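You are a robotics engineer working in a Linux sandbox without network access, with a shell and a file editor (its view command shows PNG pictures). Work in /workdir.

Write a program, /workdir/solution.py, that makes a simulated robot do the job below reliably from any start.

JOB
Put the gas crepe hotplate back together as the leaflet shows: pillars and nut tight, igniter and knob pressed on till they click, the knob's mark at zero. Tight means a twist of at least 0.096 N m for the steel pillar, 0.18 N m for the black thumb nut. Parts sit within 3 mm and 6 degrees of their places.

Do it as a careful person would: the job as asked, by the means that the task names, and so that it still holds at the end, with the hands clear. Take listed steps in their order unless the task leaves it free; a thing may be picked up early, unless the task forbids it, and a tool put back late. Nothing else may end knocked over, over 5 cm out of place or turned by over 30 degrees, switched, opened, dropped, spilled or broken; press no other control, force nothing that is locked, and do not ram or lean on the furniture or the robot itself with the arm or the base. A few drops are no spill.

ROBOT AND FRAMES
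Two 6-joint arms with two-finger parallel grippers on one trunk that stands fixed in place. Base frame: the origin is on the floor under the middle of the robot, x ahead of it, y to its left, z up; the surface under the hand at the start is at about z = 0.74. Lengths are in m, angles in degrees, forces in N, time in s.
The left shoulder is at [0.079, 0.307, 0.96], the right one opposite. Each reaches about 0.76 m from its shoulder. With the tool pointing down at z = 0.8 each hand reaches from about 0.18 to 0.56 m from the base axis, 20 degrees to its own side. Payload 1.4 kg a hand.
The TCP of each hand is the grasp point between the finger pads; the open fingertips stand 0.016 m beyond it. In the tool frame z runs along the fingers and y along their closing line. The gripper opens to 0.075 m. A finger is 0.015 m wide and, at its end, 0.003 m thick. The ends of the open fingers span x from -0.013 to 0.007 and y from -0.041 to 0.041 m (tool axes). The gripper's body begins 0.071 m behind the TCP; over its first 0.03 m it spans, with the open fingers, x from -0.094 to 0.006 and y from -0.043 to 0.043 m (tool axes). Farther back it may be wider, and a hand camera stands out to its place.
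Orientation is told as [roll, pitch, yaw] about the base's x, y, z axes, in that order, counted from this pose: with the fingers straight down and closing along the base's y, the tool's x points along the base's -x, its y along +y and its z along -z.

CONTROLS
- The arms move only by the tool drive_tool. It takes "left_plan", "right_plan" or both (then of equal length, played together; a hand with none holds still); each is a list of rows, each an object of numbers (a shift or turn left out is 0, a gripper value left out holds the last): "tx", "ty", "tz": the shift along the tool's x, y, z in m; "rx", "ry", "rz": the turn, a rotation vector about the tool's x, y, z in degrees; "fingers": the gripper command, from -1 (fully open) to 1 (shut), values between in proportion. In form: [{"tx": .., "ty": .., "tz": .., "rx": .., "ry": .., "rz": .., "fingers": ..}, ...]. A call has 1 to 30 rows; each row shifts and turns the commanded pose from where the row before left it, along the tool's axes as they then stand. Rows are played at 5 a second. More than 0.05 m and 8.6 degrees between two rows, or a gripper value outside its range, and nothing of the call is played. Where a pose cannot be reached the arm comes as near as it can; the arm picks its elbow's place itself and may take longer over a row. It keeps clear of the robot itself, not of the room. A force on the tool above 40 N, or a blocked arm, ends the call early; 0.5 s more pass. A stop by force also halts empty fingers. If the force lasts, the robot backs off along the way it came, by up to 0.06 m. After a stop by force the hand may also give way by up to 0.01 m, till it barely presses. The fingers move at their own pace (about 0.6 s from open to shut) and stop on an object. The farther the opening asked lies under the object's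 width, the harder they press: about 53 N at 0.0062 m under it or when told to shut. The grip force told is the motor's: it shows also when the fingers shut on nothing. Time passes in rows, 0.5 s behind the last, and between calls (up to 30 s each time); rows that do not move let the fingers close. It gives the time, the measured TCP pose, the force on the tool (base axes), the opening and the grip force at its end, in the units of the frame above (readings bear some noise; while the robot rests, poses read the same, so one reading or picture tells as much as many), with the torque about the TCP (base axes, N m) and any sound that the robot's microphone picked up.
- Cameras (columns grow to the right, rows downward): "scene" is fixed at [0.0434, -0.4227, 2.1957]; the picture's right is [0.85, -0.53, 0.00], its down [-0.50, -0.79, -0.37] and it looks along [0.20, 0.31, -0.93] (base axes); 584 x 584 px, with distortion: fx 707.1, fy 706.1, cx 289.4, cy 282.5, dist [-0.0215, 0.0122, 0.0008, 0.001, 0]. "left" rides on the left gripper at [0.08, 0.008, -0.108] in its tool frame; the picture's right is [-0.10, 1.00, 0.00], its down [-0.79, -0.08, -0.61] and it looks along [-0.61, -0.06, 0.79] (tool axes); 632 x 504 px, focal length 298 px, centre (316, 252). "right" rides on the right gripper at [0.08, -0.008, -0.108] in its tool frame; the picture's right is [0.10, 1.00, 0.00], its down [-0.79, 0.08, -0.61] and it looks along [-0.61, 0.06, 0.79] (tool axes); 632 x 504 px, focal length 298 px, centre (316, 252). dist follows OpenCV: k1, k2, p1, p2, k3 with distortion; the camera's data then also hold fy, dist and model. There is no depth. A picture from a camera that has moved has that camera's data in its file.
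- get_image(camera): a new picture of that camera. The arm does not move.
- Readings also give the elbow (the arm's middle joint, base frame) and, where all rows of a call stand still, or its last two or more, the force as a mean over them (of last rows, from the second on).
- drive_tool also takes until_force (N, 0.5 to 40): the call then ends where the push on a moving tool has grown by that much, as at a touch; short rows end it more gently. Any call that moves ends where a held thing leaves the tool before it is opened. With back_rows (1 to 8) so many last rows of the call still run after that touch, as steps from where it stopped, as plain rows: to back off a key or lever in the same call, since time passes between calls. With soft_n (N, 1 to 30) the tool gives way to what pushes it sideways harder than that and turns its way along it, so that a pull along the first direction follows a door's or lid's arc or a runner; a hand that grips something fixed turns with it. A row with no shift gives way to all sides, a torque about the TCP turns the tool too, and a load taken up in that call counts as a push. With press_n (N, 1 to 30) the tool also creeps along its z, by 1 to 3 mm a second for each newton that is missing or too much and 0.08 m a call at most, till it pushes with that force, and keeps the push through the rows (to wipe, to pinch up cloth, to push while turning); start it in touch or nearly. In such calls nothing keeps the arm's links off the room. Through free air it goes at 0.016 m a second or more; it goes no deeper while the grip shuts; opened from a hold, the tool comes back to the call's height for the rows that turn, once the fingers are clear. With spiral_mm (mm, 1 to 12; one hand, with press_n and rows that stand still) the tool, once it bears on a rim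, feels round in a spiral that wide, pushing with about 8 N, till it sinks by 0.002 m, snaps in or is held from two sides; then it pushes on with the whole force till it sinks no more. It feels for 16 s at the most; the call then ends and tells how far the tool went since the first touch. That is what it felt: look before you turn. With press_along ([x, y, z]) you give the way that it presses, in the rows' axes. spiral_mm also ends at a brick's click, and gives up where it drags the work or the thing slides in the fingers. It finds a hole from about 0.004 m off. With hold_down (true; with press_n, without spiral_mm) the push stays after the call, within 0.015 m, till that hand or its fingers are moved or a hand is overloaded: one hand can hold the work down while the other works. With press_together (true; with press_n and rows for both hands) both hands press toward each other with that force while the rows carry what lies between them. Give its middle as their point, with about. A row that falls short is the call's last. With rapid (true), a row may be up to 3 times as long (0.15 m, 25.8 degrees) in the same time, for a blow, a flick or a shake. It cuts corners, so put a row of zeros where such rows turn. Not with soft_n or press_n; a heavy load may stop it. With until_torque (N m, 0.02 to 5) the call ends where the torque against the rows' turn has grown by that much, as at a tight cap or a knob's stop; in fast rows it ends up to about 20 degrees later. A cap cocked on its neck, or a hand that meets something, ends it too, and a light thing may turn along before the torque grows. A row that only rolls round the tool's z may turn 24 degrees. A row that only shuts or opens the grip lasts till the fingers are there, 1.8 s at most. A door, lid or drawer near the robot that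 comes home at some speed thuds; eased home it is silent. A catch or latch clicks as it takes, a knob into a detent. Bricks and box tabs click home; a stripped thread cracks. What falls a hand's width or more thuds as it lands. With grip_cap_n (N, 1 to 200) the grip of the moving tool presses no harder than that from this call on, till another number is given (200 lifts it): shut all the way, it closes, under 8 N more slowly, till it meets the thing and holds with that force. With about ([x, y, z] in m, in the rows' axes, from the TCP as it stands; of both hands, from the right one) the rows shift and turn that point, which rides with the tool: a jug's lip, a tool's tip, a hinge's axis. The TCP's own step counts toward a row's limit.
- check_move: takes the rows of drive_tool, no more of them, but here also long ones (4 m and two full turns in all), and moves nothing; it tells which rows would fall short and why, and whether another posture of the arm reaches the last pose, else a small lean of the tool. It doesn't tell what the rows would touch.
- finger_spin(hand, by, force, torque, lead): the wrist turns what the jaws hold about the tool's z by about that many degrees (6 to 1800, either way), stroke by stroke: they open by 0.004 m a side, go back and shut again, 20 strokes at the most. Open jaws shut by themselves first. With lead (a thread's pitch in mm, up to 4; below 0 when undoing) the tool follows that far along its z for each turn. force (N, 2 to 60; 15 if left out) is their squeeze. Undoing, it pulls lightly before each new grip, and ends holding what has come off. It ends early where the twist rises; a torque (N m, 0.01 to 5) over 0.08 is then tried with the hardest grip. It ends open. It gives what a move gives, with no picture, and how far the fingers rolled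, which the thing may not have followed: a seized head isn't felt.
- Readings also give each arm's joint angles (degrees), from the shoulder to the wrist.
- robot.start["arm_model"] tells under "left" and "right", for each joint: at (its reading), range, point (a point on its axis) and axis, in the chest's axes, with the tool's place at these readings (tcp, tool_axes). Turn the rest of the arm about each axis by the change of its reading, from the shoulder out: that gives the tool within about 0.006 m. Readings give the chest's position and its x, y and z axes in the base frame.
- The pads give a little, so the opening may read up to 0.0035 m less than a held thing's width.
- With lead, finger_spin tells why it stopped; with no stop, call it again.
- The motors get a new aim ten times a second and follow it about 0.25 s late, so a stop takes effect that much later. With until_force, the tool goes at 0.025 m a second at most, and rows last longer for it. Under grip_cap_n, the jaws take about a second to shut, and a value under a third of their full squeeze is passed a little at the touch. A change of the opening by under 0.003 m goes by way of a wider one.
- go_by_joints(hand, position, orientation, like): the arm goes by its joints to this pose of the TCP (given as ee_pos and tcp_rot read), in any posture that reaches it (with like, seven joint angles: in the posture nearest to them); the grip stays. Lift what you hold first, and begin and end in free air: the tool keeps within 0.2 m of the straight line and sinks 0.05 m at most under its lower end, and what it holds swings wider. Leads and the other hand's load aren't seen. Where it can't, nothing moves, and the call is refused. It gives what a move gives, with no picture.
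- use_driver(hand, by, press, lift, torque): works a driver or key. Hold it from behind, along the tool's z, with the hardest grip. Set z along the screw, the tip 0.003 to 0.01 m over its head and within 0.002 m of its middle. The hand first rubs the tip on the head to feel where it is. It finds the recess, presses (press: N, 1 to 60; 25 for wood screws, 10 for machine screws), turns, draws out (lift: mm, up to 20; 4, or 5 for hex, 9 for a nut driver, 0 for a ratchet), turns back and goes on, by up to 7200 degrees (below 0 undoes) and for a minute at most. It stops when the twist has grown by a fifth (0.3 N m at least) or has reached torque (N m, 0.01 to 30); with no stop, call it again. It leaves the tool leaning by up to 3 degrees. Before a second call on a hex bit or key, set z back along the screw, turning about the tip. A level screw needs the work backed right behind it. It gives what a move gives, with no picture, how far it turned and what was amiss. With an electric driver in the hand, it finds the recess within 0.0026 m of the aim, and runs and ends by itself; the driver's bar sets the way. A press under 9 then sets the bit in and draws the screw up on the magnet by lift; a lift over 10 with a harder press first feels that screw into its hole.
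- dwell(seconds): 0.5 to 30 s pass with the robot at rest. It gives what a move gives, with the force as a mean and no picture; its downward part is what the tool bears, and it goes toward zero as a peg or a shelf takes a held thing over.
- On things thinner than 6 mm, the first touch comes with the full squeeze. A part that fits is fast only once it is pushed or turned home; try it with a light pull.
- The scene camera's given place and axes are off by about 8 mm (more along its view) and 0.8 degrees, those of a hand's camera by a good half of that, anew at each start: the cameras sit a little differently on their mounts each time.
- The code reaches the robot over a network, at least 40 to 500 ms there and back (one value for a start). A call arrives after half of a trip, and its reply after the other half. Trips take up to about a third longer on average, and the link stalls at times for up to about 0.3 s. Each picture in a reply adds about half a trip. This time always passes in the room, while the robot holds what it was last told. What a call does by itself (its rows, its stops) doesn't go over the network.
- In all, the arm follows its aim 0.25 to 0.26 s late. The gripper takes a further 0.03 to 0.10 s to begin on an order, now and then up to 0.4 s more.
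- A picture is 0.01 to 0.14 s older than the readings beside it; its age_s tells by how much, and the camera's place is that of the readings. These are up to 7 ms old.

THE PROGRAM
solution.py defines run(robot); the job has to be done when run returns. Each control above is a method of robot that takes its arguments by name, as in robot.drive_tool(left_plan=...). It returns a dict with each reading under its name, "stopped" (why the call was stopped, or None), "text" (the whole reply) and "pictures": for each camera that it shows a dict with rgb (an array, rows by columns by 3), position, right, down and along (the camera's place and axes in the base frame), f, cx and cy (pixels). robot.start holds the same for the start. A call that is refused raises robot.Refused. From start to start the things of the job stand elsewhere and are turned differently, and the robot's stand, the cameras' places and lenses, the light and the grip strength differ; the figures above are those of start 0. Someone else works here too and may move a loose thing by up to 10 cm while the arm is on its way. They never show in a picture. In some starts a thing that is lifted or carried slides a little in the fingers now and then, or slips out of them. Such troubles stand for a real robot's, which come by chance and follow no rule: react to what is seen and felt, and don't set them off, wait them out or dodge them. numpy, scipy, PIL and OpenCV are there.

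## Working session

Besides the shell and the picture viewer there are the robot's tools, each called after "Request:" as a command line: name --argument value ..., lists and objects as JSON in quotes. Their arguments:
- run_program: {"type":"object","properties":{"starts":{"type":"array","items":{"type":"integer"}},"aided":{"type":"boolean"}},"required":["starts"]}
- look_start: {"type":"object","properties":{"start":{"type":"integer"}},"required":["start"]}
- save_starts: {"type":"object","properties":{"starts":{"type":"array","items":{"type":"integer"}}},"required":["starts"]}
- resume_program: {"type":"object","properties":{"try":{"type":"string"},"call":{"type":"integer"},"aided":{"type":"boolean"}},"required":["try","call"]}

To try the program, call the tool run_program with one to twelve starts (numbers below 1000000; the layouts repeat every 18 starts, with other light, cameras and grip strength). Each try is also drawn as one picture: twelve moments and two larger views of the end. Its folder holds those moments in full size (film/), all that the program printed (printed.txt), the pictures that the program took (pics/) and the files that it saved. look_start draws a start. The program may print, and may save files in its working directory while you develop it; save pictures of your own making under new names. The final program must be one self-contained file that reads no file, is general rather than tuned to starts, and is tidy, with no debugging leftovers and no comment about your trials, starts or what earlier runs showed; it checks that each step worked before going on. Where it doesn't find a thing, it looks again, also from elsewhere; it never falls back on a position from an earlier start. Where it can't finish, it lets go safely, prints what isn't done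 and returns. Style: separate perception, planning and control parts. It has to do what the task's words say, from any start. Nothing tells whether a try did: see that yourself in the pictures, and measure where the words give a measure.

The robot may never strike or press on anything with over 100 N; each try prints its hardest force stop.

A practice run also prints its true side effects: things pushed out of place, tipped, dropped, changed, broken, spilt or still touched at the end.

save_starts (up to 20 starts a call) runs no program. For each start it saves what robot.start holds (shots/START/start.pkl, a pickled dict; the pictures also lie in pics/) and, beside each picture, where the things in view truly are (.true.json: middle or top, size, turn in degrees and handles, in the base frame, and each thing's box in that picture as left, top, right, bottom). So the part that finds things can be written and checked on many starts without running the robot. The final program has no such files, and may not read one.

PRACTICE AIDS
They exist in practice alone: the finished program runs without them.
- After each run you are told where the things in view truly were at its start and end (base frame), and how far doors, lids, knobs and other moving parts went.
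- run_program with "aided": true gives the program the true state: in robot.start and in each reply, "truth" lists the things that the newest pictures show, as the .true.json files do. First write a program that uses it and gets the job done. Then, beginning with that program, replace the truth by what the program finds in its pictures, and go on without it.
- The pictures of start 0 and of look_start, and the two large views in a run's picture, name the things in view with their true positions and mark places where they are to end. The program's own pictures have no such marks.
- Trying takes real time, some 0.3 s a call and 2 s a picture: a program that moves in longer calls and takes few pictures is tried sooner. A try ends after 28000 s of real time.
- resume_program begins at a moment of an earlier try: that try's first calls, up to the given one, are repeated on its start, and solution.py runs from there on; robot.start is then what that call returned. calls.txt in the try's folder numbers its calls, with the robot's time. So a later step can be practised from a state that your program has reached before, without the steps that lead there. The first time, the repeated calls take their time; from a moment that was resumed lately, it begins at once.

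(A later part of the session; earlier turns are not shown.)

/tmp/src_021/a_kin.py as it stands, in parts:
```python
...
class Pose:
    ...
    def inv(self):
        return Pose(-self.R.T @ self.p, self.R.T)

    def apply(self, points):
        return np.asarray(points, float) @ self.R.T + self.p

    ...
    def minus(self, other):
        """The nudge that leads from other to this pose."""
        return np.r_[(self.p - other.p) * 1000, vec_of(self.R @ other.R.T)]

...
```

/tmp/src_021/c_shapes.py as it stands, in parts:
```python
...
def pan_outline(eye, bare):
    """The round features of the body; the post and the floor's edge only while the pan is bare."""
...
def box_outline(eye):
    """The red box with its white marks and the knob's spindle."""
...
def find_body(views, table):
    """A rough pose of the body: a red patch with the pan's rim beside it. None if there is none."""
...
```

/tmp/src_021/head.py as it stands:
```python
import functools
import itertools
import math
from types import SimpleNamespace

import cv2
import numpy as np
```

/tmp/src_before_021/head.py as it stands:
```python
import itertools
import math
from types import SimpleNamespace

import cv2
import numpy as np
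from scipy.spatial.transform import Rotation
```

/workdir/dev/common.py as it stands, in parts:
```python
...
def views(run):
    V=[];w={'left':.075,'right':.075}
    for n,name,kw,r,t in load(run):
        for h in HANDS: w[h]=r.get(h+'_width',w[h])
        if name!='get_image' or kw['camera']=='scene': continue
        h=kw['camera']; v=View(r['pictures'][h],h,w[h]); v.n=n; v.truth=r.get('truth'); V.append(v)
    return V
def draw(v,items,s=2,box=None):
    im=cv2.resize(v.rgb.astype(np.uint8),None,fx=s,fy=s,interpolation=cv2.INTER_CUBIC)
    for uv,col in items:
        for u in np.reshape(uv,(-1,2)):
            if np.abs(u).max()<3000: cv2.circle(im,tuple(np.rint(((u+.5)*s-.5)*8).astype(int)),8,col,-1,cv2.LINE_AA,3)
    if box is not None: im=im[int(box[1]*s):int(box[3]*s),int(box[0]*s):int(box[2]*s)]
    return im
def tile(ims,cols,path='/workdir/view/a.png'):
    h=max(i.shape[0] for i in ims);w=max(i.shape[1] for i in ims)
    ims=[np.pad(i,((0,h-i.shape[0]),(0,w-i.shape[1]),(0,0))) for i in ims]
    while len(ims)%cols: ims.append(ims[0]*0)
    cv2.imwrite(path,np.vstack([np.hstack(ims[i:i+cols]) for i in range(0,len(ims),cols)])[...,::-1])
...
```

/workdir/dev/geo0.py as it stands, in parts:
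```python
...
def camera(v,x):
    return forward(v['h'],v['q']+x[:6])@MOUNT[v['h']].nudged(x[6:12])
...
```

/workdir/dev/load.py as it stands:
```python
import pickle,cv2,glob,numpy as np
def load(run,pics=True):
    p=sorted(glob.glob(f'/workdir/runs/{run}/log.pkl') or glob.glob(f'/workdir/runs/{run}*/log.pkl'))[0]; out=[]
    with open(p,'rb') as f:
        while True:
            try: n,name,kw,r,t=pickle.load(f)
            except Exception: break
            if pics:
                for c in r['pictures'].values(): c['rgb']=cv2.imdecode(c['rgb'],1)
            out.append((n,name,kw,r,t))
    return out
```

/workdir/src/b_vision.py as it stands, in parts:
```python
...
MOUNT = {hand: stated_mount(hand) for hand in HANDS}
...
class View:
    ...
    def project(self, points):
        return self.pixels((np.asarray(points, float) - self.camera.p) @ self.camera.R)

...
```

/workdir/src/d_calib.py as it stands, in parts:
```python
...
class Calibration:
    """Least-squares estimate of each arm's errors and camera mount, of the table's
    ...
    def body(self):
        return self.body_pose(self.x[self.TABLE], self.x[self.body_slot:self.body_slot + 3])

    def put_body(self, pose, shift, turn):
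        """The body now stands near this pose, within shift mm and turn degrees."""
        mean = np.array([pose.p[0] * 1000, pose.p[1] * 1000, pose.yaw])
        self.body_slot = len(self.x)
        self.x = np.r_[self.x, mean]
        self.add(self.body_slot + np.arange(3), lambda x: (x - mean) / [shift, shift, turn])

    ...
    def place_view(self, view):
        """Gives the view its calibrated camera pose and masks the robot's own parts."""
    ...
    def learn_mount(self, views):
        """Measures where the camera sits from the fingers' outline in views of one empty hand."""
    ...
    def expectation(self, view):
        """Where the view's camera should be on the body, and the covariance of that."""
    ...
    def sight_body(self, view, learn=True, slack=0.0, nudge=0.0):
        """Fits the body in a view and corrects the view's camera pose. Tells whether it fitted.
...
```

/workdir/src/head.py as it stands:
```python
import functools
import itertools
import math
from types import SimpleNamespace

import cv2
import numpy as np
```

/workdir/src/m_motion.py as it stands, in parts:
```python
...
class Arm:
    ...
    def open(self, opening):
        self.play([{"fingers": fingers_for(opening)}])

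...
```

```bash
cd /workdir; sed -n 60,302p src/l_plan.py; cat dev/rec.py dev/common.py
```

```text
                     abs(lean - 20) / 30) for turn in (0, 180) for lean in (5, 15, 25, 35, 45)]
    corners = [(lean, (-0.003 + 0.007 * np.clip(lean / 30, -1, 1), 0.017)) for lean in (-38, -30, -20, -10, 0, 10, 20, 30, 37, 44, 50, 54)]
    if kind is SHIELD:
        walls = [Pose([0.0, side * 0.077, height], rot_x(-side * SHIELD_FLARE)) for side in (-1, 1)]
        return [Hold(kind, wall @ pinch(np.zeros(3), lean, pad)) for lean, pad in corners for wall in walls]
    across = [pinch(UP * kind.height / 2, lean, (-0.003, 0.012)) for lean in (-105, -90, 90, 105) if kind in (SLEEVE, NUT, CAP, KNOB)]
    return [Hold(kind, tool) for tool in [pinch(UP * height, lean, pad) for lean, pad in corners] + across]


def drags_of(kind):
    """The flat of the fingers on the far half of a part's top: this reaches farther than any pinch."""
    top = np.array([0.006, 0.0, HUB_TOP if kind is BURNER else kind.height])
    axes = [tool_axes(0, lean) @ rot_z(roll) for lean in (42, 48, 53, 57, 60, 63, 65) for roll in (-90, 90)]
    return [Hold(kind, Pose(top - R @ [-0.003, 0.0, 0.016] + UP * 0.0035, R), drags=True) for R in axes]


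HOLDS = {kind: holds_of(kind) for kind in GRIPS}
DRAGS = {kind: drags_of(kind) for kind in (SLEEVE, BURNER, NUT, CAP, KNOB)}


def tool_costs(linkage, tools, balls, space, rises=(0.0, 0.02, 0.045), lift=0.015):
    """How awkward it is to bring the tool down to each pose, the last lift of the way straight; infinite where it cannot be done.

    An elbow that is nearly straight is dear, because the motors then sense forces that are not there."""
    leans = np.array([angle_between(tool.R[:, 2], -UP) for tool in tools])
    margins = np.array([joint_margin(linkage.joints(tool)) if lean < 72 else 0 for tool, lean in zip(tools, leans)])
    costs, good = np.full(len(tools), math.inf), np.nonzero(margins > 1.5)[0]
    if len(good):
        tools = [tools[k] for k in good]
        lifted = np.array([linkage.joints(tool.raised(lift)) for tool in tools])
        margins = np.minimum(margins[good], [joint_margin(q) for q in lifted])
        bends = np.minimum(lifted[:, 2], [linkage.joints(tool)[2] for tool in tools])
        gap, floor = (np.reshape(gaps, (len(good), -1)).min(1) for gaps in space.gaps(balls, [t.raised(z) for t in tools for z in rises]))
        low = np.array([space.table + 0.008 - (tool.apply(HAND_BALLS[:, :3])[:, 2] - HAND_BALLS[:, 3]).min() for tool in tools])
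        own = own_gaps(linkage.hand, balls, tools)
        terms = [leans[good] / 35, (14 - margins) / 9, (LEAST_BEND + 3 - bends) / 3, (0.008 - gap) / 0.004, low / 0.004, (0.012 - own) / 0.008]
        total = np.sum(np.maximum(terms, 0) ** 2, 0) + [TROUBLE_COST * space.troubles(linkage.hand, tool) for tool in tools]
        costs[good] = np.where((gap > 0.001) & (floor > 0.0012) & (margins > 0.8) & (own > -0.004), total, math.inf)
    return costs


def levelled(pose):
    """The pose of a lying round part, rolled so that its y axis is level."""
    y = unit(np.cross(UP, pose.R[:, 2]))
    return Pose(pose.p, np.c_[np.cross(y, pose.R[:, 2]), y, pose.R[:, 2]]) if pose.tilt > 45 else pose


def hold_costs(linkage, holds, pose, space, lift=0.015):
    """The cost of each hold, at each yaw, on a part with this pose."""
    kind, costs = holds[0].kind, np.full((len(holds), len(YAWS)), math.inf)
    step = 180 if pose.tilt > 45 or kind in (PLATE, NOZZLE) else 60 if kind is BURNER and not holds[0].drags else 10
    if length((pose.p - arm_base(linkage.hand))[:2]) < 0.77 + kind.radius:
        for row, hold in enumerate(holds):
            tools = [hold.at(pose, yaw) for yaw in YAWS[::step // 10]]
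            costs[row, ::step // 10] = hold.cost + tool_costs(linkage, tools, gripper_balls(hold.opening), space, lift=lift)
    return costs


class Leg:
    """One carry of a part by one hand, to its seat or to a stop on the table."""

    def __init__(self, hand, thing, hold, yaw, goal, cost):
        self.hand, self.thing, self.hold, self.yaw, self.goal, self.cost, self.final = hand, thing, hold, yaw, goal, cost, False


def best_leg(hand, thing, goal, first, second):
    """The leg by the cheapest hold that suits the tables of costs at both of its ends."""
    period = thing.kind.repeat // 10 or 1
    first, second = (costs.reshape(len(costs), -1, period) for costs in (first, second))
    total = first.min(1) + second.min(1)
    row, offset = np.unravel_index(np.argmin(total), total.shape)
    pick, place = (YAWS[np.argmin(costs[row, :, offset]) * period + offset] for costs in (first, second))
    return Leg(hand, thing, HOLDS[thing.kind][row], pick, goal @ Pose(R=rot_z(place - pick)), total[row, offset])


def free_spots(radius, space, border, hands, count):
    """Places on the table, well apart, where a part can be left between two legs."""
    points = np.array([(x, y, space.table) for x in np.arange(0.26, 0.72, 0.02) for y in np.arange(-0.7, 0.7, 0.02)])
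    room = np.min([thing.distance(points + UP * 0.004) for thing in space.things], 0) - radius
    room = np.minimum(room, [depth_within(border, point) - radius for point in points])
    reach = np.max([np.linalg.norm((points - arm_base(hand))[:, :2], axis=1) for hand in hands], 0)
    worth = np.where((room > 0.012) & (reach < 0.68), np.minimum(room, 0.06) - 0.25 * np.abs(reach - 0.45), -math.inf)
    spots = []
    while len(spots) < count and np.isfinite(worth.max()):
        spots.append(points[np.argmax(worth)])
        worth[np.linalg.norm(points - spots[-1], axis=1) < 0.05] = -math.inf
    return spots


def plan_put_down(linkage, kind, in_tool, opening, space, border):
    """A free place on the table for a held part, standing if that can be done; None if there is none."""
    standing = [Pose(spot, rot_z(yaw)) for spot in free_spots(kind.radius, space, border, [linkage.hand], 24) for yaw in YAWS]
    lying = [laid(kind, spot, yaw) @ Pose(R=rot_z(roll)) for spot in free_spots(LYING_ROOM, space, border, [linkage.hand], 4)
             for yaw in YAWS[::3] for roll in YAWS if isinstance(kind, Turned)]
    for poses in filter(None, (standing, lying)):
        costs = tool_costs(linkage, [pose @ in_tool.inv() for pose in poses], gripper_balls(opening), space)
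        if np.isfinite(costs.min()):
            return poses[int(np.argmin(costs))]
    return None


class Route:
    """The ways in which one part can get from where it is to a seat."""

    def __init__(self, linkages, thing, seat, space, border):
        thing.pose = levelled(thing.pose)
        self.linkages, self.thing, self.seat, self.space, self.border = linkages, thing, seat, space.without(thing), border
        self.picks = {hand: self.costs(hand, thing.pose) for hand in HANDS}
        blindness = np.array([[hold.blindness] for hold in HOLDS[thing.kind]])
        self.places = {hand: self.costs(hand, seat, FITS[thing.kind][0] + 0.005) + blindness for hand in HANDS}

    def costs(self, hand, pose, lift=0.015):
        return hold_costs(self.linkages[hand], HOLDS[self.thing.kind], pose, self.space, lift)

    def direct(self):
        for hand in HANDS:
            leg = best_leg(hand, self.thing, self.seat, self.picks[hand], self.places[hand])
            leg.final = True
            yield leg

    def staged(self, first, second):
        """Legs that stand the part on the table, from where the second hand takes it on."""
        thing = self.thing
        for spot in free_spots(thing.kind.radius, self.space, self.border, (first, second), 8):
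            stops = {hand: self.costs(hand, Pose(spot)) for hand in {first, second}}
            for steps in range(thing.kind.repeat // 10 or 1):
                there, onward = (np.roll(stops[hand], -steps, 1) for hand in (first, second))
                leg = best_leg(first, thing, Pose(spot, rot_z(10 * steps)), self.picks[first], there)
                leg.cost += STAGING_COST + best_leg(second, thing, self.seat, onward, self.places[second]).cost
                yield leg

    def relaid(self, hand):
        """Legs that lay a lying part down elsewhere, from where it can be stood up."""
        thing, kind = self.thing, self.thing.kind
        spots = free_spots(LYING_ROOM, self.space, self.border, [hand], 8)
        standing = np.min([self.costs(hand, Pose(spot)) for spot in spots] or [self.places[hand]], 0)
        for spot, turn in itertools.product(spots, range(0, 360, 30)):
            pose = laid(kind, spot, turn)
            there = self.costs(hand, pose)
            leg = best_leg(hand, thing, pose, self.picks[hand], there)
            leg.cost += 2 * STAGING_COST + best_leg(hand, thing, pose, there, standing).cost
            yield leg

    def dragged(self, hand):
        """Legs that draw a far part nearer."""
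        thing, linkage, holds = self.thing, self.linkages[hand], DRAGS[self.thing.kind]
        inward = (arm_base(hand) - thing.pose.p)[:2]
        first = hold_costs(linkage, holds, thing.pose, self.space) if length(inward) > 0.68 else np.full(1, math.inf)
        for turn, way in itertools.product((0, -25, 25), (0.055, 0.03)) if np.isfinite(first.min()) else ():
            goal = thing.pose.shifted(bearing(heading(inward) + turn) * way)
            lane = np.linspace(thing.pose.p, goal.p, 6)[1:] + UP * 0.005
            if all(other.distance(lane).min() > thing.kind.radius + 0.004 for other in self.space.things):
                total = np.maximum(first, hold_costs(linkage, holds, goal, self.space))
                row, column = np.unravel_index(np.argmin(total), total.shape)
                yield Leg(hand, thing, holds[row], YAWS[column], goal, DRAG_COST + total[row, column] / 4 + abs(turn) / 20 - 20 * way)

    def first_leg(self):
        """The first leg of the cheapest way, or None."""
        thing, legs = self.thing, list(self.direct())

        def dearer_than(cost):
            return min(leg.cost for leg in legs) > cost

        for first, second in itertools.product(HANDS, HANDS):
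            if dearer_than(self.picks[first].min() + self.places[second].min() + STAGING_COST + 1):
                legs += self.staged(first, second)
        if np.isfinite(min(costs.min() for costs in self.places.values())):
            for hand in HANDS:
                if thing.pose.tilt > 45 and dearer_than(self.picks[hand].min() + 2 * STAGING_COST + 6):
                    legs += self.relaid(hand)
            if thing.pose.tilt < 45 and thing.kind in DRAGS and min(costs.min() for costs in self.picks.values()) > 6:
                legs += self.dragged(nearest_hand(thing.pose.p))
        best = min(legs, key=lambda leg: leg.cost)
        return best if np.isfinite(best.cost) else None


def plan_stroke(linkage, kind, pose, space):
    """The hold with the widest free swing about a part's axis: its worth, itself, and the yaws at which its strokes begin and end."""
    options = []
    for hold in HOLDS[kind]:
        balls = gripper_balls(hold.opening)
        costs = tool_costs(linkage, [hold.at(pose, yaw) for yaw in range(0, 360, 5)], balls, space, (0.0,), 0.005)
        free = costs < min(costs.min() + 1.6, 1e9)
        for start in np.nonzero(free & ~np.roll(free, 1))[0]:
            run = int(np.argmin(np.roll(free, -start))) - 1
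            middle, half = 5 * start + 2.5 * run, min(2.5 * run, 100)
            if run > 2:
                options.append((math.log(half) - 0.25 * costs.min() - 0.06 * hold.blindness, hold, middle + half, middle - half))
    return max(options, key=lambda option: option[0], default=None)


def reach_to(point):
    return min(length((point - arm_base(hand))[:2]) for hand in HANDS)


def plan_body_shift(linkages, body, space):
    """The leg that slides the body, by its post, so that its farthest stud can be worked on; None if there is no need or way."""
    stud = max(((body @ seat).p for seat in SEATS[PILLAR]), key=reach_to)
    if reach_to(stud) < STROKE_REACH:
        return None
    rim = body.apply(np.concatenate([solid.corners for solid in BODY.solids[1:5]]) * [1, 1, 0] + UP * 0.01)
    others = [thing for thing in space.things if thing.kind is not BODY]
    shifts = [bearing(a) * BODY_SHIFT * share for a in range(130, 231, 5) for share in (1.0, 0.85, 0.7)]
    post = Thing(POST, body.raised(PAN_FLOOR))
    post.seat = Pose(UP * PAN_FLOOR)
    for shift in sorted(shifts, key=lambda shift: reach_to(stud + shift)):
        if all(other.distance(rim + shift * share).min() > 0.005 for other in others for share in (0.5, 0.75, 1.0)):
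            hand = nearest_hand(stud + shift)
            costs = hold_costs(linkages[hand], HOLDS[POST], post.pose, space) + np.abs(wrap(YAWS + body.yaw - heading(-shift))) / 20
            row, column = np.unravel_index(np.argmin(costs), costs.shape)
            if np.isfinite(costs[row, column]):
                return Leg(hand, post, HOLDS[POST][row], YAWS[column], post.pose.shifted(shift), costs[row, column])
    return None


def plan_burner_turn(linkages, burner, turn, space):
    """The leg that turns the seated burner by so many degrees, held across one of its nozzles; None if there is no way."""
    legs = []
    for hand, point in itertools.product(HANDS, NOZZLES):
        spoke = Pose(point, rot_z(heading(point)))
        nozzle, goal = Thing(NOZZLE, burner.pose @ spoke), burner.pose @ Pose(R=rot_z(turn)) @ spoke
        nozzle.seat = burner.seat @ spoke
        costs = sum(hold_costs(linkages[hand], HOLDS[NOZZLE], pose, space.without(burner)) for pose in (nozzle.pose, goal))
        row, column = np.unravel_index(np.argmin(costs), costs.shape)
        legs.append(Leg(hand, nozzle, HOLDS[NOZZLE][row], YAWS[column], goal, costs[row, column]))
    return min((leg for leg in legs if np.isfinite(leg.cost)), key=lambda leg: leg.cost, default=None)


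class Hunt:
    """Where a hidden peg may be, given the covariance (square mm) of the aim and the places at which a part did not go on."""

    OFFSETS = np.array([(x, y, 0.0) for x in np.arange(-7, 7.1, 0.4) for y in np.arange(-7, 7.1, 0.4)]) / 1000

    def __init__(self, covariance):
        offsets = self.OFFSETS[:, :2] * 1000
        self.belief = (1 + (offsets @ np.linalg.inv(covariance) * offsets).sum(1) / 3) ** -2.5

    def nearness(self, offset):
        return np.exp(-(np.linalg.norm(self.OFFSETS - offset, axis=1) / 0.0011) ** 3)

    def next_after(self, miss):
        self.belief *= 1 - 0.85 * self.nearness(miss)
        return max(self.OFFSETS, key=lambda offset: self.belief @ self.nearness(offset))
import pickle, time as _time, os
class Rec:
    """development wrapper: logs every call and reply; can replay the calls of an earlier try first"""
    def __init__(s,robot,replay=None,upto=0):
        s._r=robot; s.start=robot.start; s.Refused=robot.Refused; s._f=open('log.pkl','wb'); s.n=0; s.t=0; s.truth=[]; s.old=[]; s.upto=upto
        if replay:
            with open(replay,'rb') as f:
                while True:
                    try: e=pickle.load(f)
                    except Exception: break
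                    if e[1]!='note' and e[0]<=upto: s.old.append(e)
            for e in s.old:
                for c in e[3]['pictures'].values(): c['rgb']=cv2.imdecode(c['rgb'],1)
            s.start=s.old[0][3]
        s._put('start',{},s.start)
    def _put(s,name,kw,r):
        s.t=r.get('time_s',s.t); s.truth=r.get('truth',s.truth)
        r=dict(r); r.pop('arm_model',None)
        r['pictures']={c:{**p,'rgb':cv2.imencode('.png',p['rgb'])[1]} for c,p in r.get('pictures',{}).items()}
        pickle.dump((s.n,name,kw,r,_time.time()),s._f); s._f.flush()
    def note(s,**kw): s._put('note',kw,{})
    def __getattr__(s,name):
        f=getattr(s._r,name)
        def g(**kw):
            s.n+=1
            if s.n<=s.upto:
                e=s.old[s.n]; assert e[1]==name,(s.n,e[1],name)
                s._put(name,e[2],e[3])
                if 'refused' in e[3]: raise s.Refused(e[3]['refused'])
                return e[3]
            try: r=f(**kw)
            except s.Refused as e: s._put(name,kw,{'refused':str(e)}); raise
            s._put(name,kw,r); return r
        return g
import sys,glob
for _f in ['head.py']+sorted(x.split('/')[-1] for x in glob.glob('/workdir/src/[a-y]_*.py')):
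    exec(compile(open('/workdir/src/'+_f).read(),'/workdir/src/'+_f,'exec'))
from load import load
np.set_printoptions(precision=4,suppress=True,linewidth=170)
def views(run):
    V=[];w={'left':.075,'right':.075}
    for n,name,kw,r,t in load(run):
        for h in HANDS: w[h]=r.get(h+'_width',w[h])
        if name!='get_image' or kw['camera']=='scene': continue
        h=kw['camera']; v=View(r['pictures'][h],h,w[h]); v.n=n; v.truth=r.get('truth'); V.append(v)
    return V
def draw(v,items,s=2,box=None):
    im=cv2.resize(v.rgb.astype(np.uint8),None,fx=s,fy=s,interpolation=cv2.INTER_CUBIC)
    for uv,col in items:
        for u in np.reshape(uv,(-1,2)):
            if np.abs(u).max()<3000: cv2.circle(im,tuple(np.rint(((u+.5)*s-.5)*8).astype(int)),8,col,-1,cv2.LINE_AA,3)
    if box is not None: im=im[int(box[1]*s):int(box[3]*s),int(box[0]*s):int(box[2]*s)]
    return im
def tile(ims,cols,path='/workdir/view/a.png'):
    h=max(i.shape[0] for i in ims);w=max(i.shape[1] for i in ims)
    ims=[np.pad(i,((0,h-i.shape[0]),(0,w-i.shape[1]),(0,0))) for i in ims]
    while len(ims)%cols: ims.append(ims[0]*0)
    cv2.imwrite(path,np.vstack([np.hstack(ims[i:i+cols]) for i in range(0,len(ims),cols)])[...,::-1])
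def ortho_img(v,pose,x0,x1,y0,y1,z,res=.00025):
    """top view: rows = +x downward, cols = +y"""
    X,Y=np.meshgrid(np.arange(x0,x1,res),np.arange(y0,y1,res),indexing='ij')
    return cv2.remap(v.rgb,np.float32(v.project(pose.apply(np.stack([X,Y,0*X+z],-1)))),None,1)
def plot(curves,xr,yr,size=200):
    im=np.full((size,size,3),255,np.uint8); f=lambda x,y:np.c_[(np.array(x)-xr[0])/(xr[1]-xr[0])*size,(yr[1]-np.array(y))/(yr[1]-yr[0])*size].astype(np.int32)
    cv2.rectangle(im,(0,0),(size-1,size-1),(0,0,0))
    for x,y,c in curves: cv2.polylines(im,[f(x,y)],False,c,1,cv2.LINE_AA)
    return im
def calibrated(run,hands=('left',),count=5):
    V=views(run); C=Calibration(); first=True
    for h in hands:
        W=[v for v in V if v.hand==h][:count]; C.learn_mount(W)
        if first: C.put_body(Pose(find_red_box(W[0],C.table)+[.145,0,0]),15,6); first=False
        for v in W: C.place_view(v); C.sight_body(v); C.solve(True)
    return C
def find_red_box(v,t): return max(red_patches(v,t),key=lambda p:-abs(p[1]))
def dbg(*a,**k): print(*[np.round(np.array(x,float),2).tolist() if isinstance(x,list) else x for x in a])
```

```bash
cd /workdir/dev; cat load.py; cat > z8.py <<'E'
import sys,glob,pickle,numpy as np,re
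np.set_printoptions(precision=1,suppress=True,linewidth=170)
def entries(run):
    with open(run+'/log.pkl','rb') as f:
        while True:
            try: yield pickle.load(f)
            except Exception: return
for run in sorted(glob.glob('/workdir/runs/0[12]*_start*')):
    try: tr=open(run+'/trace.txt').read().split('\n')
    except Exception: continue
    ns=[];on=False
    for l in tr:
        if '== ' in l: on='baking plate' in l
        if on and ' check ' in l: ns.append(int(l.split()[0]))
    if not ns: continue
    nut=None;body=None
    for n,name,kw,r,t in entries(run):
        T=r.get('truth') or []
        for x in T:
            if x['name']=='hotplate body': body=x
            if x['name']=='black thumb nut' and x['centre'][2]>.81: nut=x
        if n in ns and name=='get_image':
            P=[x for x in T if x['name']=='baking plate']
            if P and body:
                a=np.radians(body['yaw']+90); pan=np.array(body['centre'][:2])+.0205*np.array([np.cos(a),np.sin(a)])
                print(run[14:],n,(np.array(P[0]['centre'][:2])-pan)*1000,'nut',None if nut is None else (np.array(nut['centre'][:2])-pan)*1000,'T',P[0]['tilt'],'yaw',P[0]['yaw'],body['yaw'],np.array(P[0]['foot_top_z'])*1000-740)
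E
python3 z8.py
```

```text
import pickle,cv2,glob,numpy as np
def load(run,pics=True):
    p=sorted(glob.glob(f'/workdir/runs/{run}/log.pkl') or glob.glob(f'/workdir/runs/{run}*/log.pkl'))[0]; out=[]
    with open(p,'rb') as f:
        while True:
            try: n,name,kw,r,t=pickle.load(f)
            except Exception: break
            if pics:
                for c in r['pictures'].values(): c['rgb']=cv2.imdecode(c['rgb'],1)
            out.append((n,name,kw,r,t))
    return out
019_start113 1248 [1.5 0.4] nut [-0.5  0.4] T 0 yaw -90.0 -91.0 [101. 145.]
019_start114 875 [-0.5 -1.3] nut [-0.5 -0.3] T 0 yaw -94.0 -92.0 [101. 145.]
019_start121 905 [2.5 0.3] nut [-0.5  0.3] T 1 yaw -89.0 -88.0 [100. 150.]
019_start121 933 [ 1.5 -0.7] nut [-0.5  0.3] T 1 yaw -86.0 -88.0 [100. 149.]
021_start127 863 [1.5 1. ] nut [-3.5  6. ] T 0 yaw -88.0 -90.0 [101. 145.]
021_start127 898 [1.5 1. ] nut [-3.5  6. ] T 0 yaw -90.0 -90.0 [101. 145.]
021_start127 935 [2.5 1. ] nut [-3.5  6. ] T 0 yaw -90.0 -90.0 [101. 145.]
021_start127 970 [2.5 0. ] nut [-3.5  6. ] T 0 yaw -90.0 -90.0 [101. 145.]
021_start131 793 [-0.5 -0.6] nut [-0.5  0.4] T 6 yaw -91.0 -91.0 [ 80. 158.]
021_start131 828 [ 1.5 -0.6] nut [-0.5  0.4] T 6 yaw -91.0 -91.0 [ 80. 158.]
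021_start131 863 [-2.5  1.4] nut [-0.5  0.4] T 6 yaw -92.0 -91.0 [ 80. 158.]
021_start131 898 [ 1.5 -0.6] nut [-0.5  0.4] T 6 yaw -92.0 -91.0 [ 80. 158.]
021_start132 538 [0.5 0.7] nut [-0.5 -0.3] T 0 yaw -91.0 -92.0 [101. 145.]
021_start140 954 [-4.5  1.7] nut [-0.5 -0.3] T 1 yaw -92.0 -92.0 [ 99. 150.]
021_start140 1012 [-2.5 -3.3] nut [-0.5 -0.3] T 0 yaw -96.0 -92.0 [101. 145.]
021_start141 788 [-0.5 -1.1] nut [-0.5 -0.1] T 0 yaw -83.0 -87.0 [101. 145.]
021_start141 824 [ 0.5 -0.1] nut [-0.5 -0.1] T 0 yaw -87.0 -87.0 [101. 145.]
021_start144 633 [ 1.5 -1.3] nut [-0.5 -0.3] T 0 yaw -92.0 -92.0 [101. 145.]
022_start169 620 [1.5 1. ] nut [-0.5  0. ] T 0 yaw -90.0 -90.0 [101. 145.]
022_start171 607 [1.5 1. ] nut [-0.5  0. ] T 0 yaw -90.0 -90.0 [101. 145.]
022_start176 634 [0.5 0.7] nut [-0.5 -0.3] T 0 yaw -91.0 -92.0 [101. 145.]
022_start178 688 [-8.5 -3.7] nut [-0.5  0.3] T 3 yaw 95.0 -88.0 [ 98. 153.]
```

```bash
cd /workdir; head -20 runs/022_start177/trace.txt | cut -c1-200; cat src/c_shapes.py; sed -n 1,60p src/b_vision.py
```

```text
11 17s calibrate left 5 4 [ 0.1 -0.6 -0.6 -4.7 -0.5 -0.3 -7.4  0.5 -0.1 -0.1  3.3 -3.  -1.2  0.   0.3  0.2] 
15 24s calibrate left 7 6 [ 0.1 -0.6 -0.6 -4.7 -0.5 -0.3 -7.4  0.5 -0.1 -0.1  3.3 -3.  -1.2  0.   0.3  0.2] 
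19 30s calibrate left 9 8 [ 0.1 -0.6 -0.6 -4.7 -0.5 -0.3 -7.4  0.5 -0.1 -0.1  3.3 -3.  -1.2  0.   0.3  0.2] 
19 30s !! the left camera could not be matched with the hotplate's body 
29 44s calibrate left 5 5 [ 0.1 -0.6 -0.6 -4.7 -0.5 -0.2 -7.4  0.5 -0.1 -0.1  3.4 -3.1 -1.1 -0.   0.4  0.3] 
33 50s calibrate left 7 7 [ 0.1 -0.6 -0.6 -4.7 -0.5 -0.2 -7.4  0.5 -0.1 -0.1  3.4 -3.1 -1.1 -0.   0.4  0.3] 
37 56s calibrate left 9 9 [ 0.1 -0.6 -0.6 -4.7 -0.5 -0.2 -7.4  0.5 -0.1 -0.1  3.4 -3.1 -1.1 -0.   0.4  0.3] 
37 56s !! the left camera could not be matched with the hotplate's body 
47 70s calibrate left 5 5 [ 0.1 -0.6 -0.6 -4.7 -0.5 -0.2 -7.4  0.5 -0.1 -0.1  3.5 -3.1 -1.  -0.   0.4  0.3] 
51 76s calibrate left 7 7 [ 0.1 -0.6 -0.6 -4.7 -0.5 -0.2 -7.4  0.5 -0.1 -0.1  3.5 -3.1 -1.  -0.   0.4  0.3] 
55 82s calibrate left 9 9 [ 0.1 -0.6 -0.6 -4.7 -0.5 -0.2 -7.4  0.5 -0.1 -0.1  3.5 -3.1 -1.  -0.   0.4  0.3] 
55 82s !! the left camera could not be matched with the hotplate's body 
65 96s calibrate left 5 5 [ 0.1 -0.7 -0.6 -4.7 -0.5 -0.2 -7.4  0.5 -0.1 -0.1  3.5 -3.1 -1.  -0.   0.4  0.3] 
69 102s calibrate left 7 7 [ 0.1 -0.7 -0.6 -4.7 -0.5 -0.2 -7.4  0.5 -0.1 -0.1  3.5 -3.1 -1.  -0.   0.4  0.3] 
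73 109s calibrate left 9 9 [ 0.1 -0.7 -0.6 -4.7 -0.5 -0.2 -7.4  0.5 -0.1 -0.1  3.5 -3.1 -1.  -0.   0.4  0.3] 
73 109s !! the left camera could not be matched with the hotplate's body 
73 109s !! GIVE UP 
76 115s survey 0 table 738.7 [567.   17.9 738.7] 2.1  
121 202s !! BUG Traceback (most recent call last):
  File "solution.py", line 2886, in insist
# ======================================================================================
# Perception: the shapes of the gripper and of the hotplate's body
# ======================================================================================

# The body's frame stands on the table under the centre post; its x points away from the red box.
PAN_RADIUS, PAN_WALL, PAN_FLOOR, PAN_RIM = 0.116, 0.1102, 0.040, 0.070
STUD_CIRCLE, STUD_TOP, PIN_TOP = 0.097, 0.050, 0.052
STUD_HEADINGS, PIN_HEADING = (0, 120, 240), 180
HEX_TOP, POST_TOP = 0.080, 0.094
BOX_FRONT, BOX_HALF_WIDTH, BOX_TOP = 0.1779, 0.036, 0.040
SPINDLE, SPINDLE_TOP = (-0.150, 0.0), 0.0535
YELLOW_ON_RED = (0.0, 1.0, -1.0, 1)

# Two corners of the deck that carries the robot's arms.
DECK_CORNERS = ((-0.1, -0.45, 0.80), (0.158, 0.45, 0.86))
DECK_GRID = np.array(list(itertools.product(*map(np.linspace, *DECK_CORNERS, (14, 46, 2)))))


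def finger_outline(opening):
    """Silhouette of both fingers in the tool frame."""
    heights = np.array([10, 0, -10, -20, -35, -50]) / 1000
    thickness = np.array([3.47, 4.74, 6.04, 9.45, 14.75, 19.92]) / 1000
    parts = []
    for s in (-1, 1):
        y = s * (opening / 2 + 0.00108)
        parts.append(segment((-0.0221, y, 0.0013), (-0.0472, y, -0.0377), (0, -s, 0), ANY_EDGE, 14))
        outer = np.c_[0.0057 - 0.057 * heights, y + s * thickness, heights - 0.0027]
        parts += [segment(a, b, (0, s, 0), ANY_EDGE, 4) for a, b in zip(outer, outer[1:])]
        parts.append(segment((0.0027, y + s * 0.0006, 0.0193), (0.0027, y + s * 0.0014, 0.0193),
                             UP, (-1, -0.5, 0, 1), 2))
    return joined(parts)


def cover_gripper(view, mount, margin=3):
    to_camera = mount.inv()
    for s in (-1, 1):
        y = view.opening / 2
        tip = [(0.003, 0, 0.02), (0.003, 0.004, 0.02), (-0.012, 0, 0.016)]
        waist = [(0.007, 0.0075, -0.013), (0.007, 0, -0.013), (-0.033, 0, -0.013)]
        root = [(0.009, 0.022, -0.053), (0.011, 0.023, -0.075), (0.011, 0, -0.075), (-0.07, 0, -0.07)]
        for piece in (tip + waist, waist + root):
            view.cover(to_camera.apply([(x, s * (y + d), z) for x, d, z in piece]), margin)
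    view.cover(to_camera.apply(list(itertools.product((0.013, -0.09), (-0.066, 0.066), (-0.066, -0.12)))), margin)


def cover_deck(view):
    seen = view.camera.inv().apply(DECK_GRID)
    if (seen[:, 2] > 0.04).any():
        view.cover(seen[seen[:, 2] > 0.04])


def pan_hides(points, eye):
    """Which points (body frame) the pan's wall hides from the eye."""
    t = (PAN_RIM - points[:, 2]) / np.maximum(eye[2] - points[:, 2], 1e-3)
    crossing = np.linalg.norm((points + (eye - points) * t[:, None])[:, :2], axis=1)
    inside = np.linalg.norm(points[:, :2], axis=1) < PAN_RADIUS - 0.001
    return (points[:, 2] < PAN_RIM - 0.001) & np.where(inside, crossing > PAN_WALL, crossing < PAN_RADIUS + 0.003)


def rim_outline():
    return circle(PAN_RADIUS, PAN_RIM, HUE_EDGE, 120)


def pan_outline(eye, bare):
    """The round features of the body; the post and the floor's edge only while the pan is bare."""
    parts, toward = [rim_outline()], heading(eye)
    if bare:
        parts.append(circle(PAN_WALL, 0.0404, BRIGHT_EDGE, 24, toward + 125, toward + 235))
        if length(eye[:2]) > 0.03:
            parts += [flanks(eye, 0.006, 0.043, 0.058, BRASS_EDGE, 5), flanks(eye, 0.0027, 0.087, 0.092, BRASS_EDGE, 2),
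                      circle(0.006, 0.0404, BRASS_EDGE, 5, toward - 60, toward + 60),
                      circle(0.0024, 0.0938, BRASS_EDGE, 4, toward + 120, toward + 240)]
    outline = joined(parts)
    return outline.where(~pan_hides(outline.points, eye))


def box_outline(eye):
    """The red box with its white marks and the knob's spindle."""
    ring = circle(1.0, 0.0, BRIGHT_EDGE, 10)
    oval = [0.0047, 0.0033, 1.0]
    parts = [polygon([(-0.1567, -0.0273), (-0.1505, -0.0323), (-0.1367, -0.0273), (-0.1505, -0.0223)], BOX_TOP, BRIGHT_EDGE, 3),
             polygon([(-0.1553, 0.0272), (-0.1512, 0.0242), (-0.1436, 0.0272), (-0.1512, 0.0302)], BOX_TOP, BRIGHT_EDGE, 2),
             Outline(ring.points * oval + [-0.1736, 0, BOX_TOP], unit(ring.tangents * oval), ring.outward, BRIGHT_EDGE)]
    if eye[0] > -BOX_FRONT:
        parts.append(segment((-BOX_FRONT, -0.032, BOX_TOP), (-BOX_FRONT, 0.032, BOX_TOP), (-1, 0, 0), RED_EDGE, 12))
    for s in (-1, 1):
        if eye[1] * s < BOX_HALF_WIDTH - 0.005:
            y = s * BOX_HALF_WIDTH
            parts.append(segment((-0.174, y, BOX_TOP), (-0.13, y, BOX_TOP), (0, s, 0), RED_EDGE, 10))
    toward = heading(eye[:2] - SPINDLE)
    parts += [flanks(eye, 0.0033, 0.047, 0.052, YELLOW_ON_RED, 2, SPINDLE),
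              circle(0.0033, SPINDLE_TOP, YELLOW_ON_RED, 5, toward + 110, toward + 250, SPINDLE)]
    outline = joined(parts)
    return outline.where(~pan_hides(outline.points, eye))


def red_patches(view, table):
    """Middles of the patches of the box's red in this view, at the height of the box."""
    r, g, b = np.moveaxis(cv2.GaussianBlur(np.float32(view.rgb), (0, 0), 1.5) + 4, -1, 0)
    red = ((r > 1.55 * g) & (r - g > 18) & (g - b < 0.3 * (r - g)) & (view.clear > 0)).astype(np.uint8)
    count, labels = cv2.connectedComponents(cv2.morphologyEx(red, cv2.MORPH_OPEN, np.ones((5, 5), np.uint8)))
    for label in range(1, count):
        v, u = np.nonzero(labels == label)
        spots = view.on_level(np.c_[u, v], table + 0.03)
        depth = (spots - view.camera.p) @ view.camera.R[:, 2]
        if ((depth / view.f) ** 2).sum() > 0.0012 and depth.max() < 0.9:
            yield np.median(spots, 0)


def find_body(views, table):
    """A rough pose of the body: a red patch with the pan's rim beside it. None if there is none."""
    best, best_score = None, 0.4
    for view in views:
        for patch in red_patches(view, table):
            poses = [Pose([*(patch + bearing(yaw) * away + bearing(yaw + 90) * aside)[:2], table], rot_z(yaw))
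                     for yaw in range(-40, 41, 10) for away in np.arange(0.12, 0.175, 0.006) for aside in np.arange(-0.015, 0.016, 0.006)]
            rim = circle(PAN_RADIUS, PAN_RIM, GREY_EDGE, 60)
            scores = placement_scores(view, rim, [view.camera.inv() @ pose for pose in poses], 4)
            if scores.max() > best_score:
                centre = poses[int(np.argmax(scores))].p
                best, best_score = Pose(centre, rot_z(heading(centre - patch))), scores.max()
    return best
# ======================================================================================
# Perception: pictures, outlines and edge fitting
# ======================================================================================

def nearest_rotation(M):
    u, _, vt = np.linalg.svd(M)
    return u @ vt


def stated_mount(hand):
    """The hand camera in its tool frame, as the robot's data state it."""
    s = SIDE[hand]
    axes = np.array([[-0.0975 * s, 0.99525, 0.0], [-0.78715, -0.0771 * s, -0.612], [-0.6091, -0.0597 * s, 0.7909]])
    return Pose([0.0798, 0.00783 * s, -0.10836 + 0.00023 * s], nearest_rotation(axes.T))


MOUNT = {hand: stated_mount(hand) for hand in HANDS}

# Pictures are held as brightness, red minus blue, and red minus green. An edge style is a
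# weight for each of these, and whether the weighted value must fall from inside to outside.
CHANNELS = np.array([[1 / 3, 1 / 3, 1 / 3], [1, 0, -1], [1, -1, 0]], np.float32)
ANY_EDGE = (1.0, 0.8, 0.8, 0)
HUE_EDGE = (0.25, 1.0, 1.0, 0)
BRIGHT_EDGE = (1.0, 0.0, 0.0, 1)
DARK_EDGE = (-1.0, 0.0, 0.0, 1)
BRASS_EDGE = (-0.3, 1.0, 0.0, 1)
RED_EDGE = (-0.3, 0.0, 1.0, 1)
BLUE_EDGE = (0.0, -1.0, 0.0, 1)
BLUE_HOLE = (0.0, 1.0, 0.0, 1)
GREY_EDGE = (0.0, -1.0, -0.5, 1)


class View:
    """One hand-camera picture with the joint readings at which it was taken."""

    def __init__(self, picture, hand, opening):
        self.hand, self.opening = hand, opening
        self.rgb = np.asarray(picture["rgb"], np.uint8)
        self.height, self.width = self.rgb.shape[:2]
        self.f, self.centre = float(picture["f"]), np.array([picture["cx"], picture["cy"]], float) - 0.5
        axes = nearest_rotation(np.array([picture["right"], picture["down"], picture["along"]], float).T)
        self.camera = Pose(picture["position"], axes)
        self.q = inverse(hand, self.camera @ MOUNT[hand].inv())
        self.clear = np.ones((self.height, self.width), np.uint8)

    @functools.lru_cache(maxsize=7)
    def channels(self, width):
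        """The picture's channels, blurred to suit edges that are sought within so many pixels."""
        image = cv2.transform(np.float32(self.rgb), CHANNELS)
        return cv2.GaussianBlur(image, (0, 0), 0.7 if width <= 1.5 else math.hypot(0.7, width / 3))

    def pixels(self, points):
        """Pixels of points given in the camera's axes."""
        return points[..., :2] / np.maximum(points[..., 2:], 0.01) * self.f + self.centre

    def project(self, points):
        return self.pixels((np.asarray(points, float) - self.camera.p) @ self.camera.R)

    def rays(self, uv):
        xy = (np.asarray(uv, float) - self.centre) / self.f
```

```bash
cd /workdir/dev; cat > z9.py <<'E'
from common import *
V=views('022_start177')[:9]
C=Calibration(); C.learn_mount(V[:5]); b=find_body(V[:2],C.table); print(b.p,b.yaw); C.put_body(b,15,6)
ims=[]
def pic(v,col=(0,255,0)):
    eye=C.body.inv().apply(v.camera.p); o=pan_outline(eye,True)+box_outline(eye)
    return draw(v,[(v.project(C.body.apply(o.points)),col)],1)
for v in V[:6]:
    C.place_view(v); e,cov=C.expectation(v); print(np.sqrt(np.diag(cov)))
    ok=C.sight_body(v,False); print(ok, (C.body.inv()@v.camera@MOUNT['left'].inv()).minus(e)); ims.append(pic(v,(0,255,0) if ok else (255,0,255)))
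tile(ims,3)
E
python3 z9.py
```

```text
[0.5328 0.0315 0.74  ] -1.3639275316029198
[19.5131 19.1476  4.7439  2.4463  2.4862  6.5406]
True [-22.8289   4.339   11.0362  -3.613   -4.9869  -3.9934]
[19.6726 20.5392  5.7247  2.4625  2.4892  6.5334]
True [-28.3     13.7378   2.9583  -2.2092  -2.4548  -4.0858]
[21.158  18.338   5.2021  2.3918  2.7883  6.4381]
True [-21.2645  10.4455   3.7489  -1.5287  -3.0398  -4.0938]
[19.5312 20.1829  5.3628  2.6613  2.5411  6.4346]
True [-31.5054   8.351    3.6877  -2.9232  -2.9381  -3.9223]
[19.4626 19.8552  5.0594  2.4948  2.4594  6.5324]
True [-28.0456   8.5701   4.0354  -2.5309  -3.1122  -4.0404]
[26.6228 23.5318  5.1493  2.3639  2.8324  6.4292]
True [-13.1439  21.0024   5.573   -0.7586  -3.4658  -3.8902]
```

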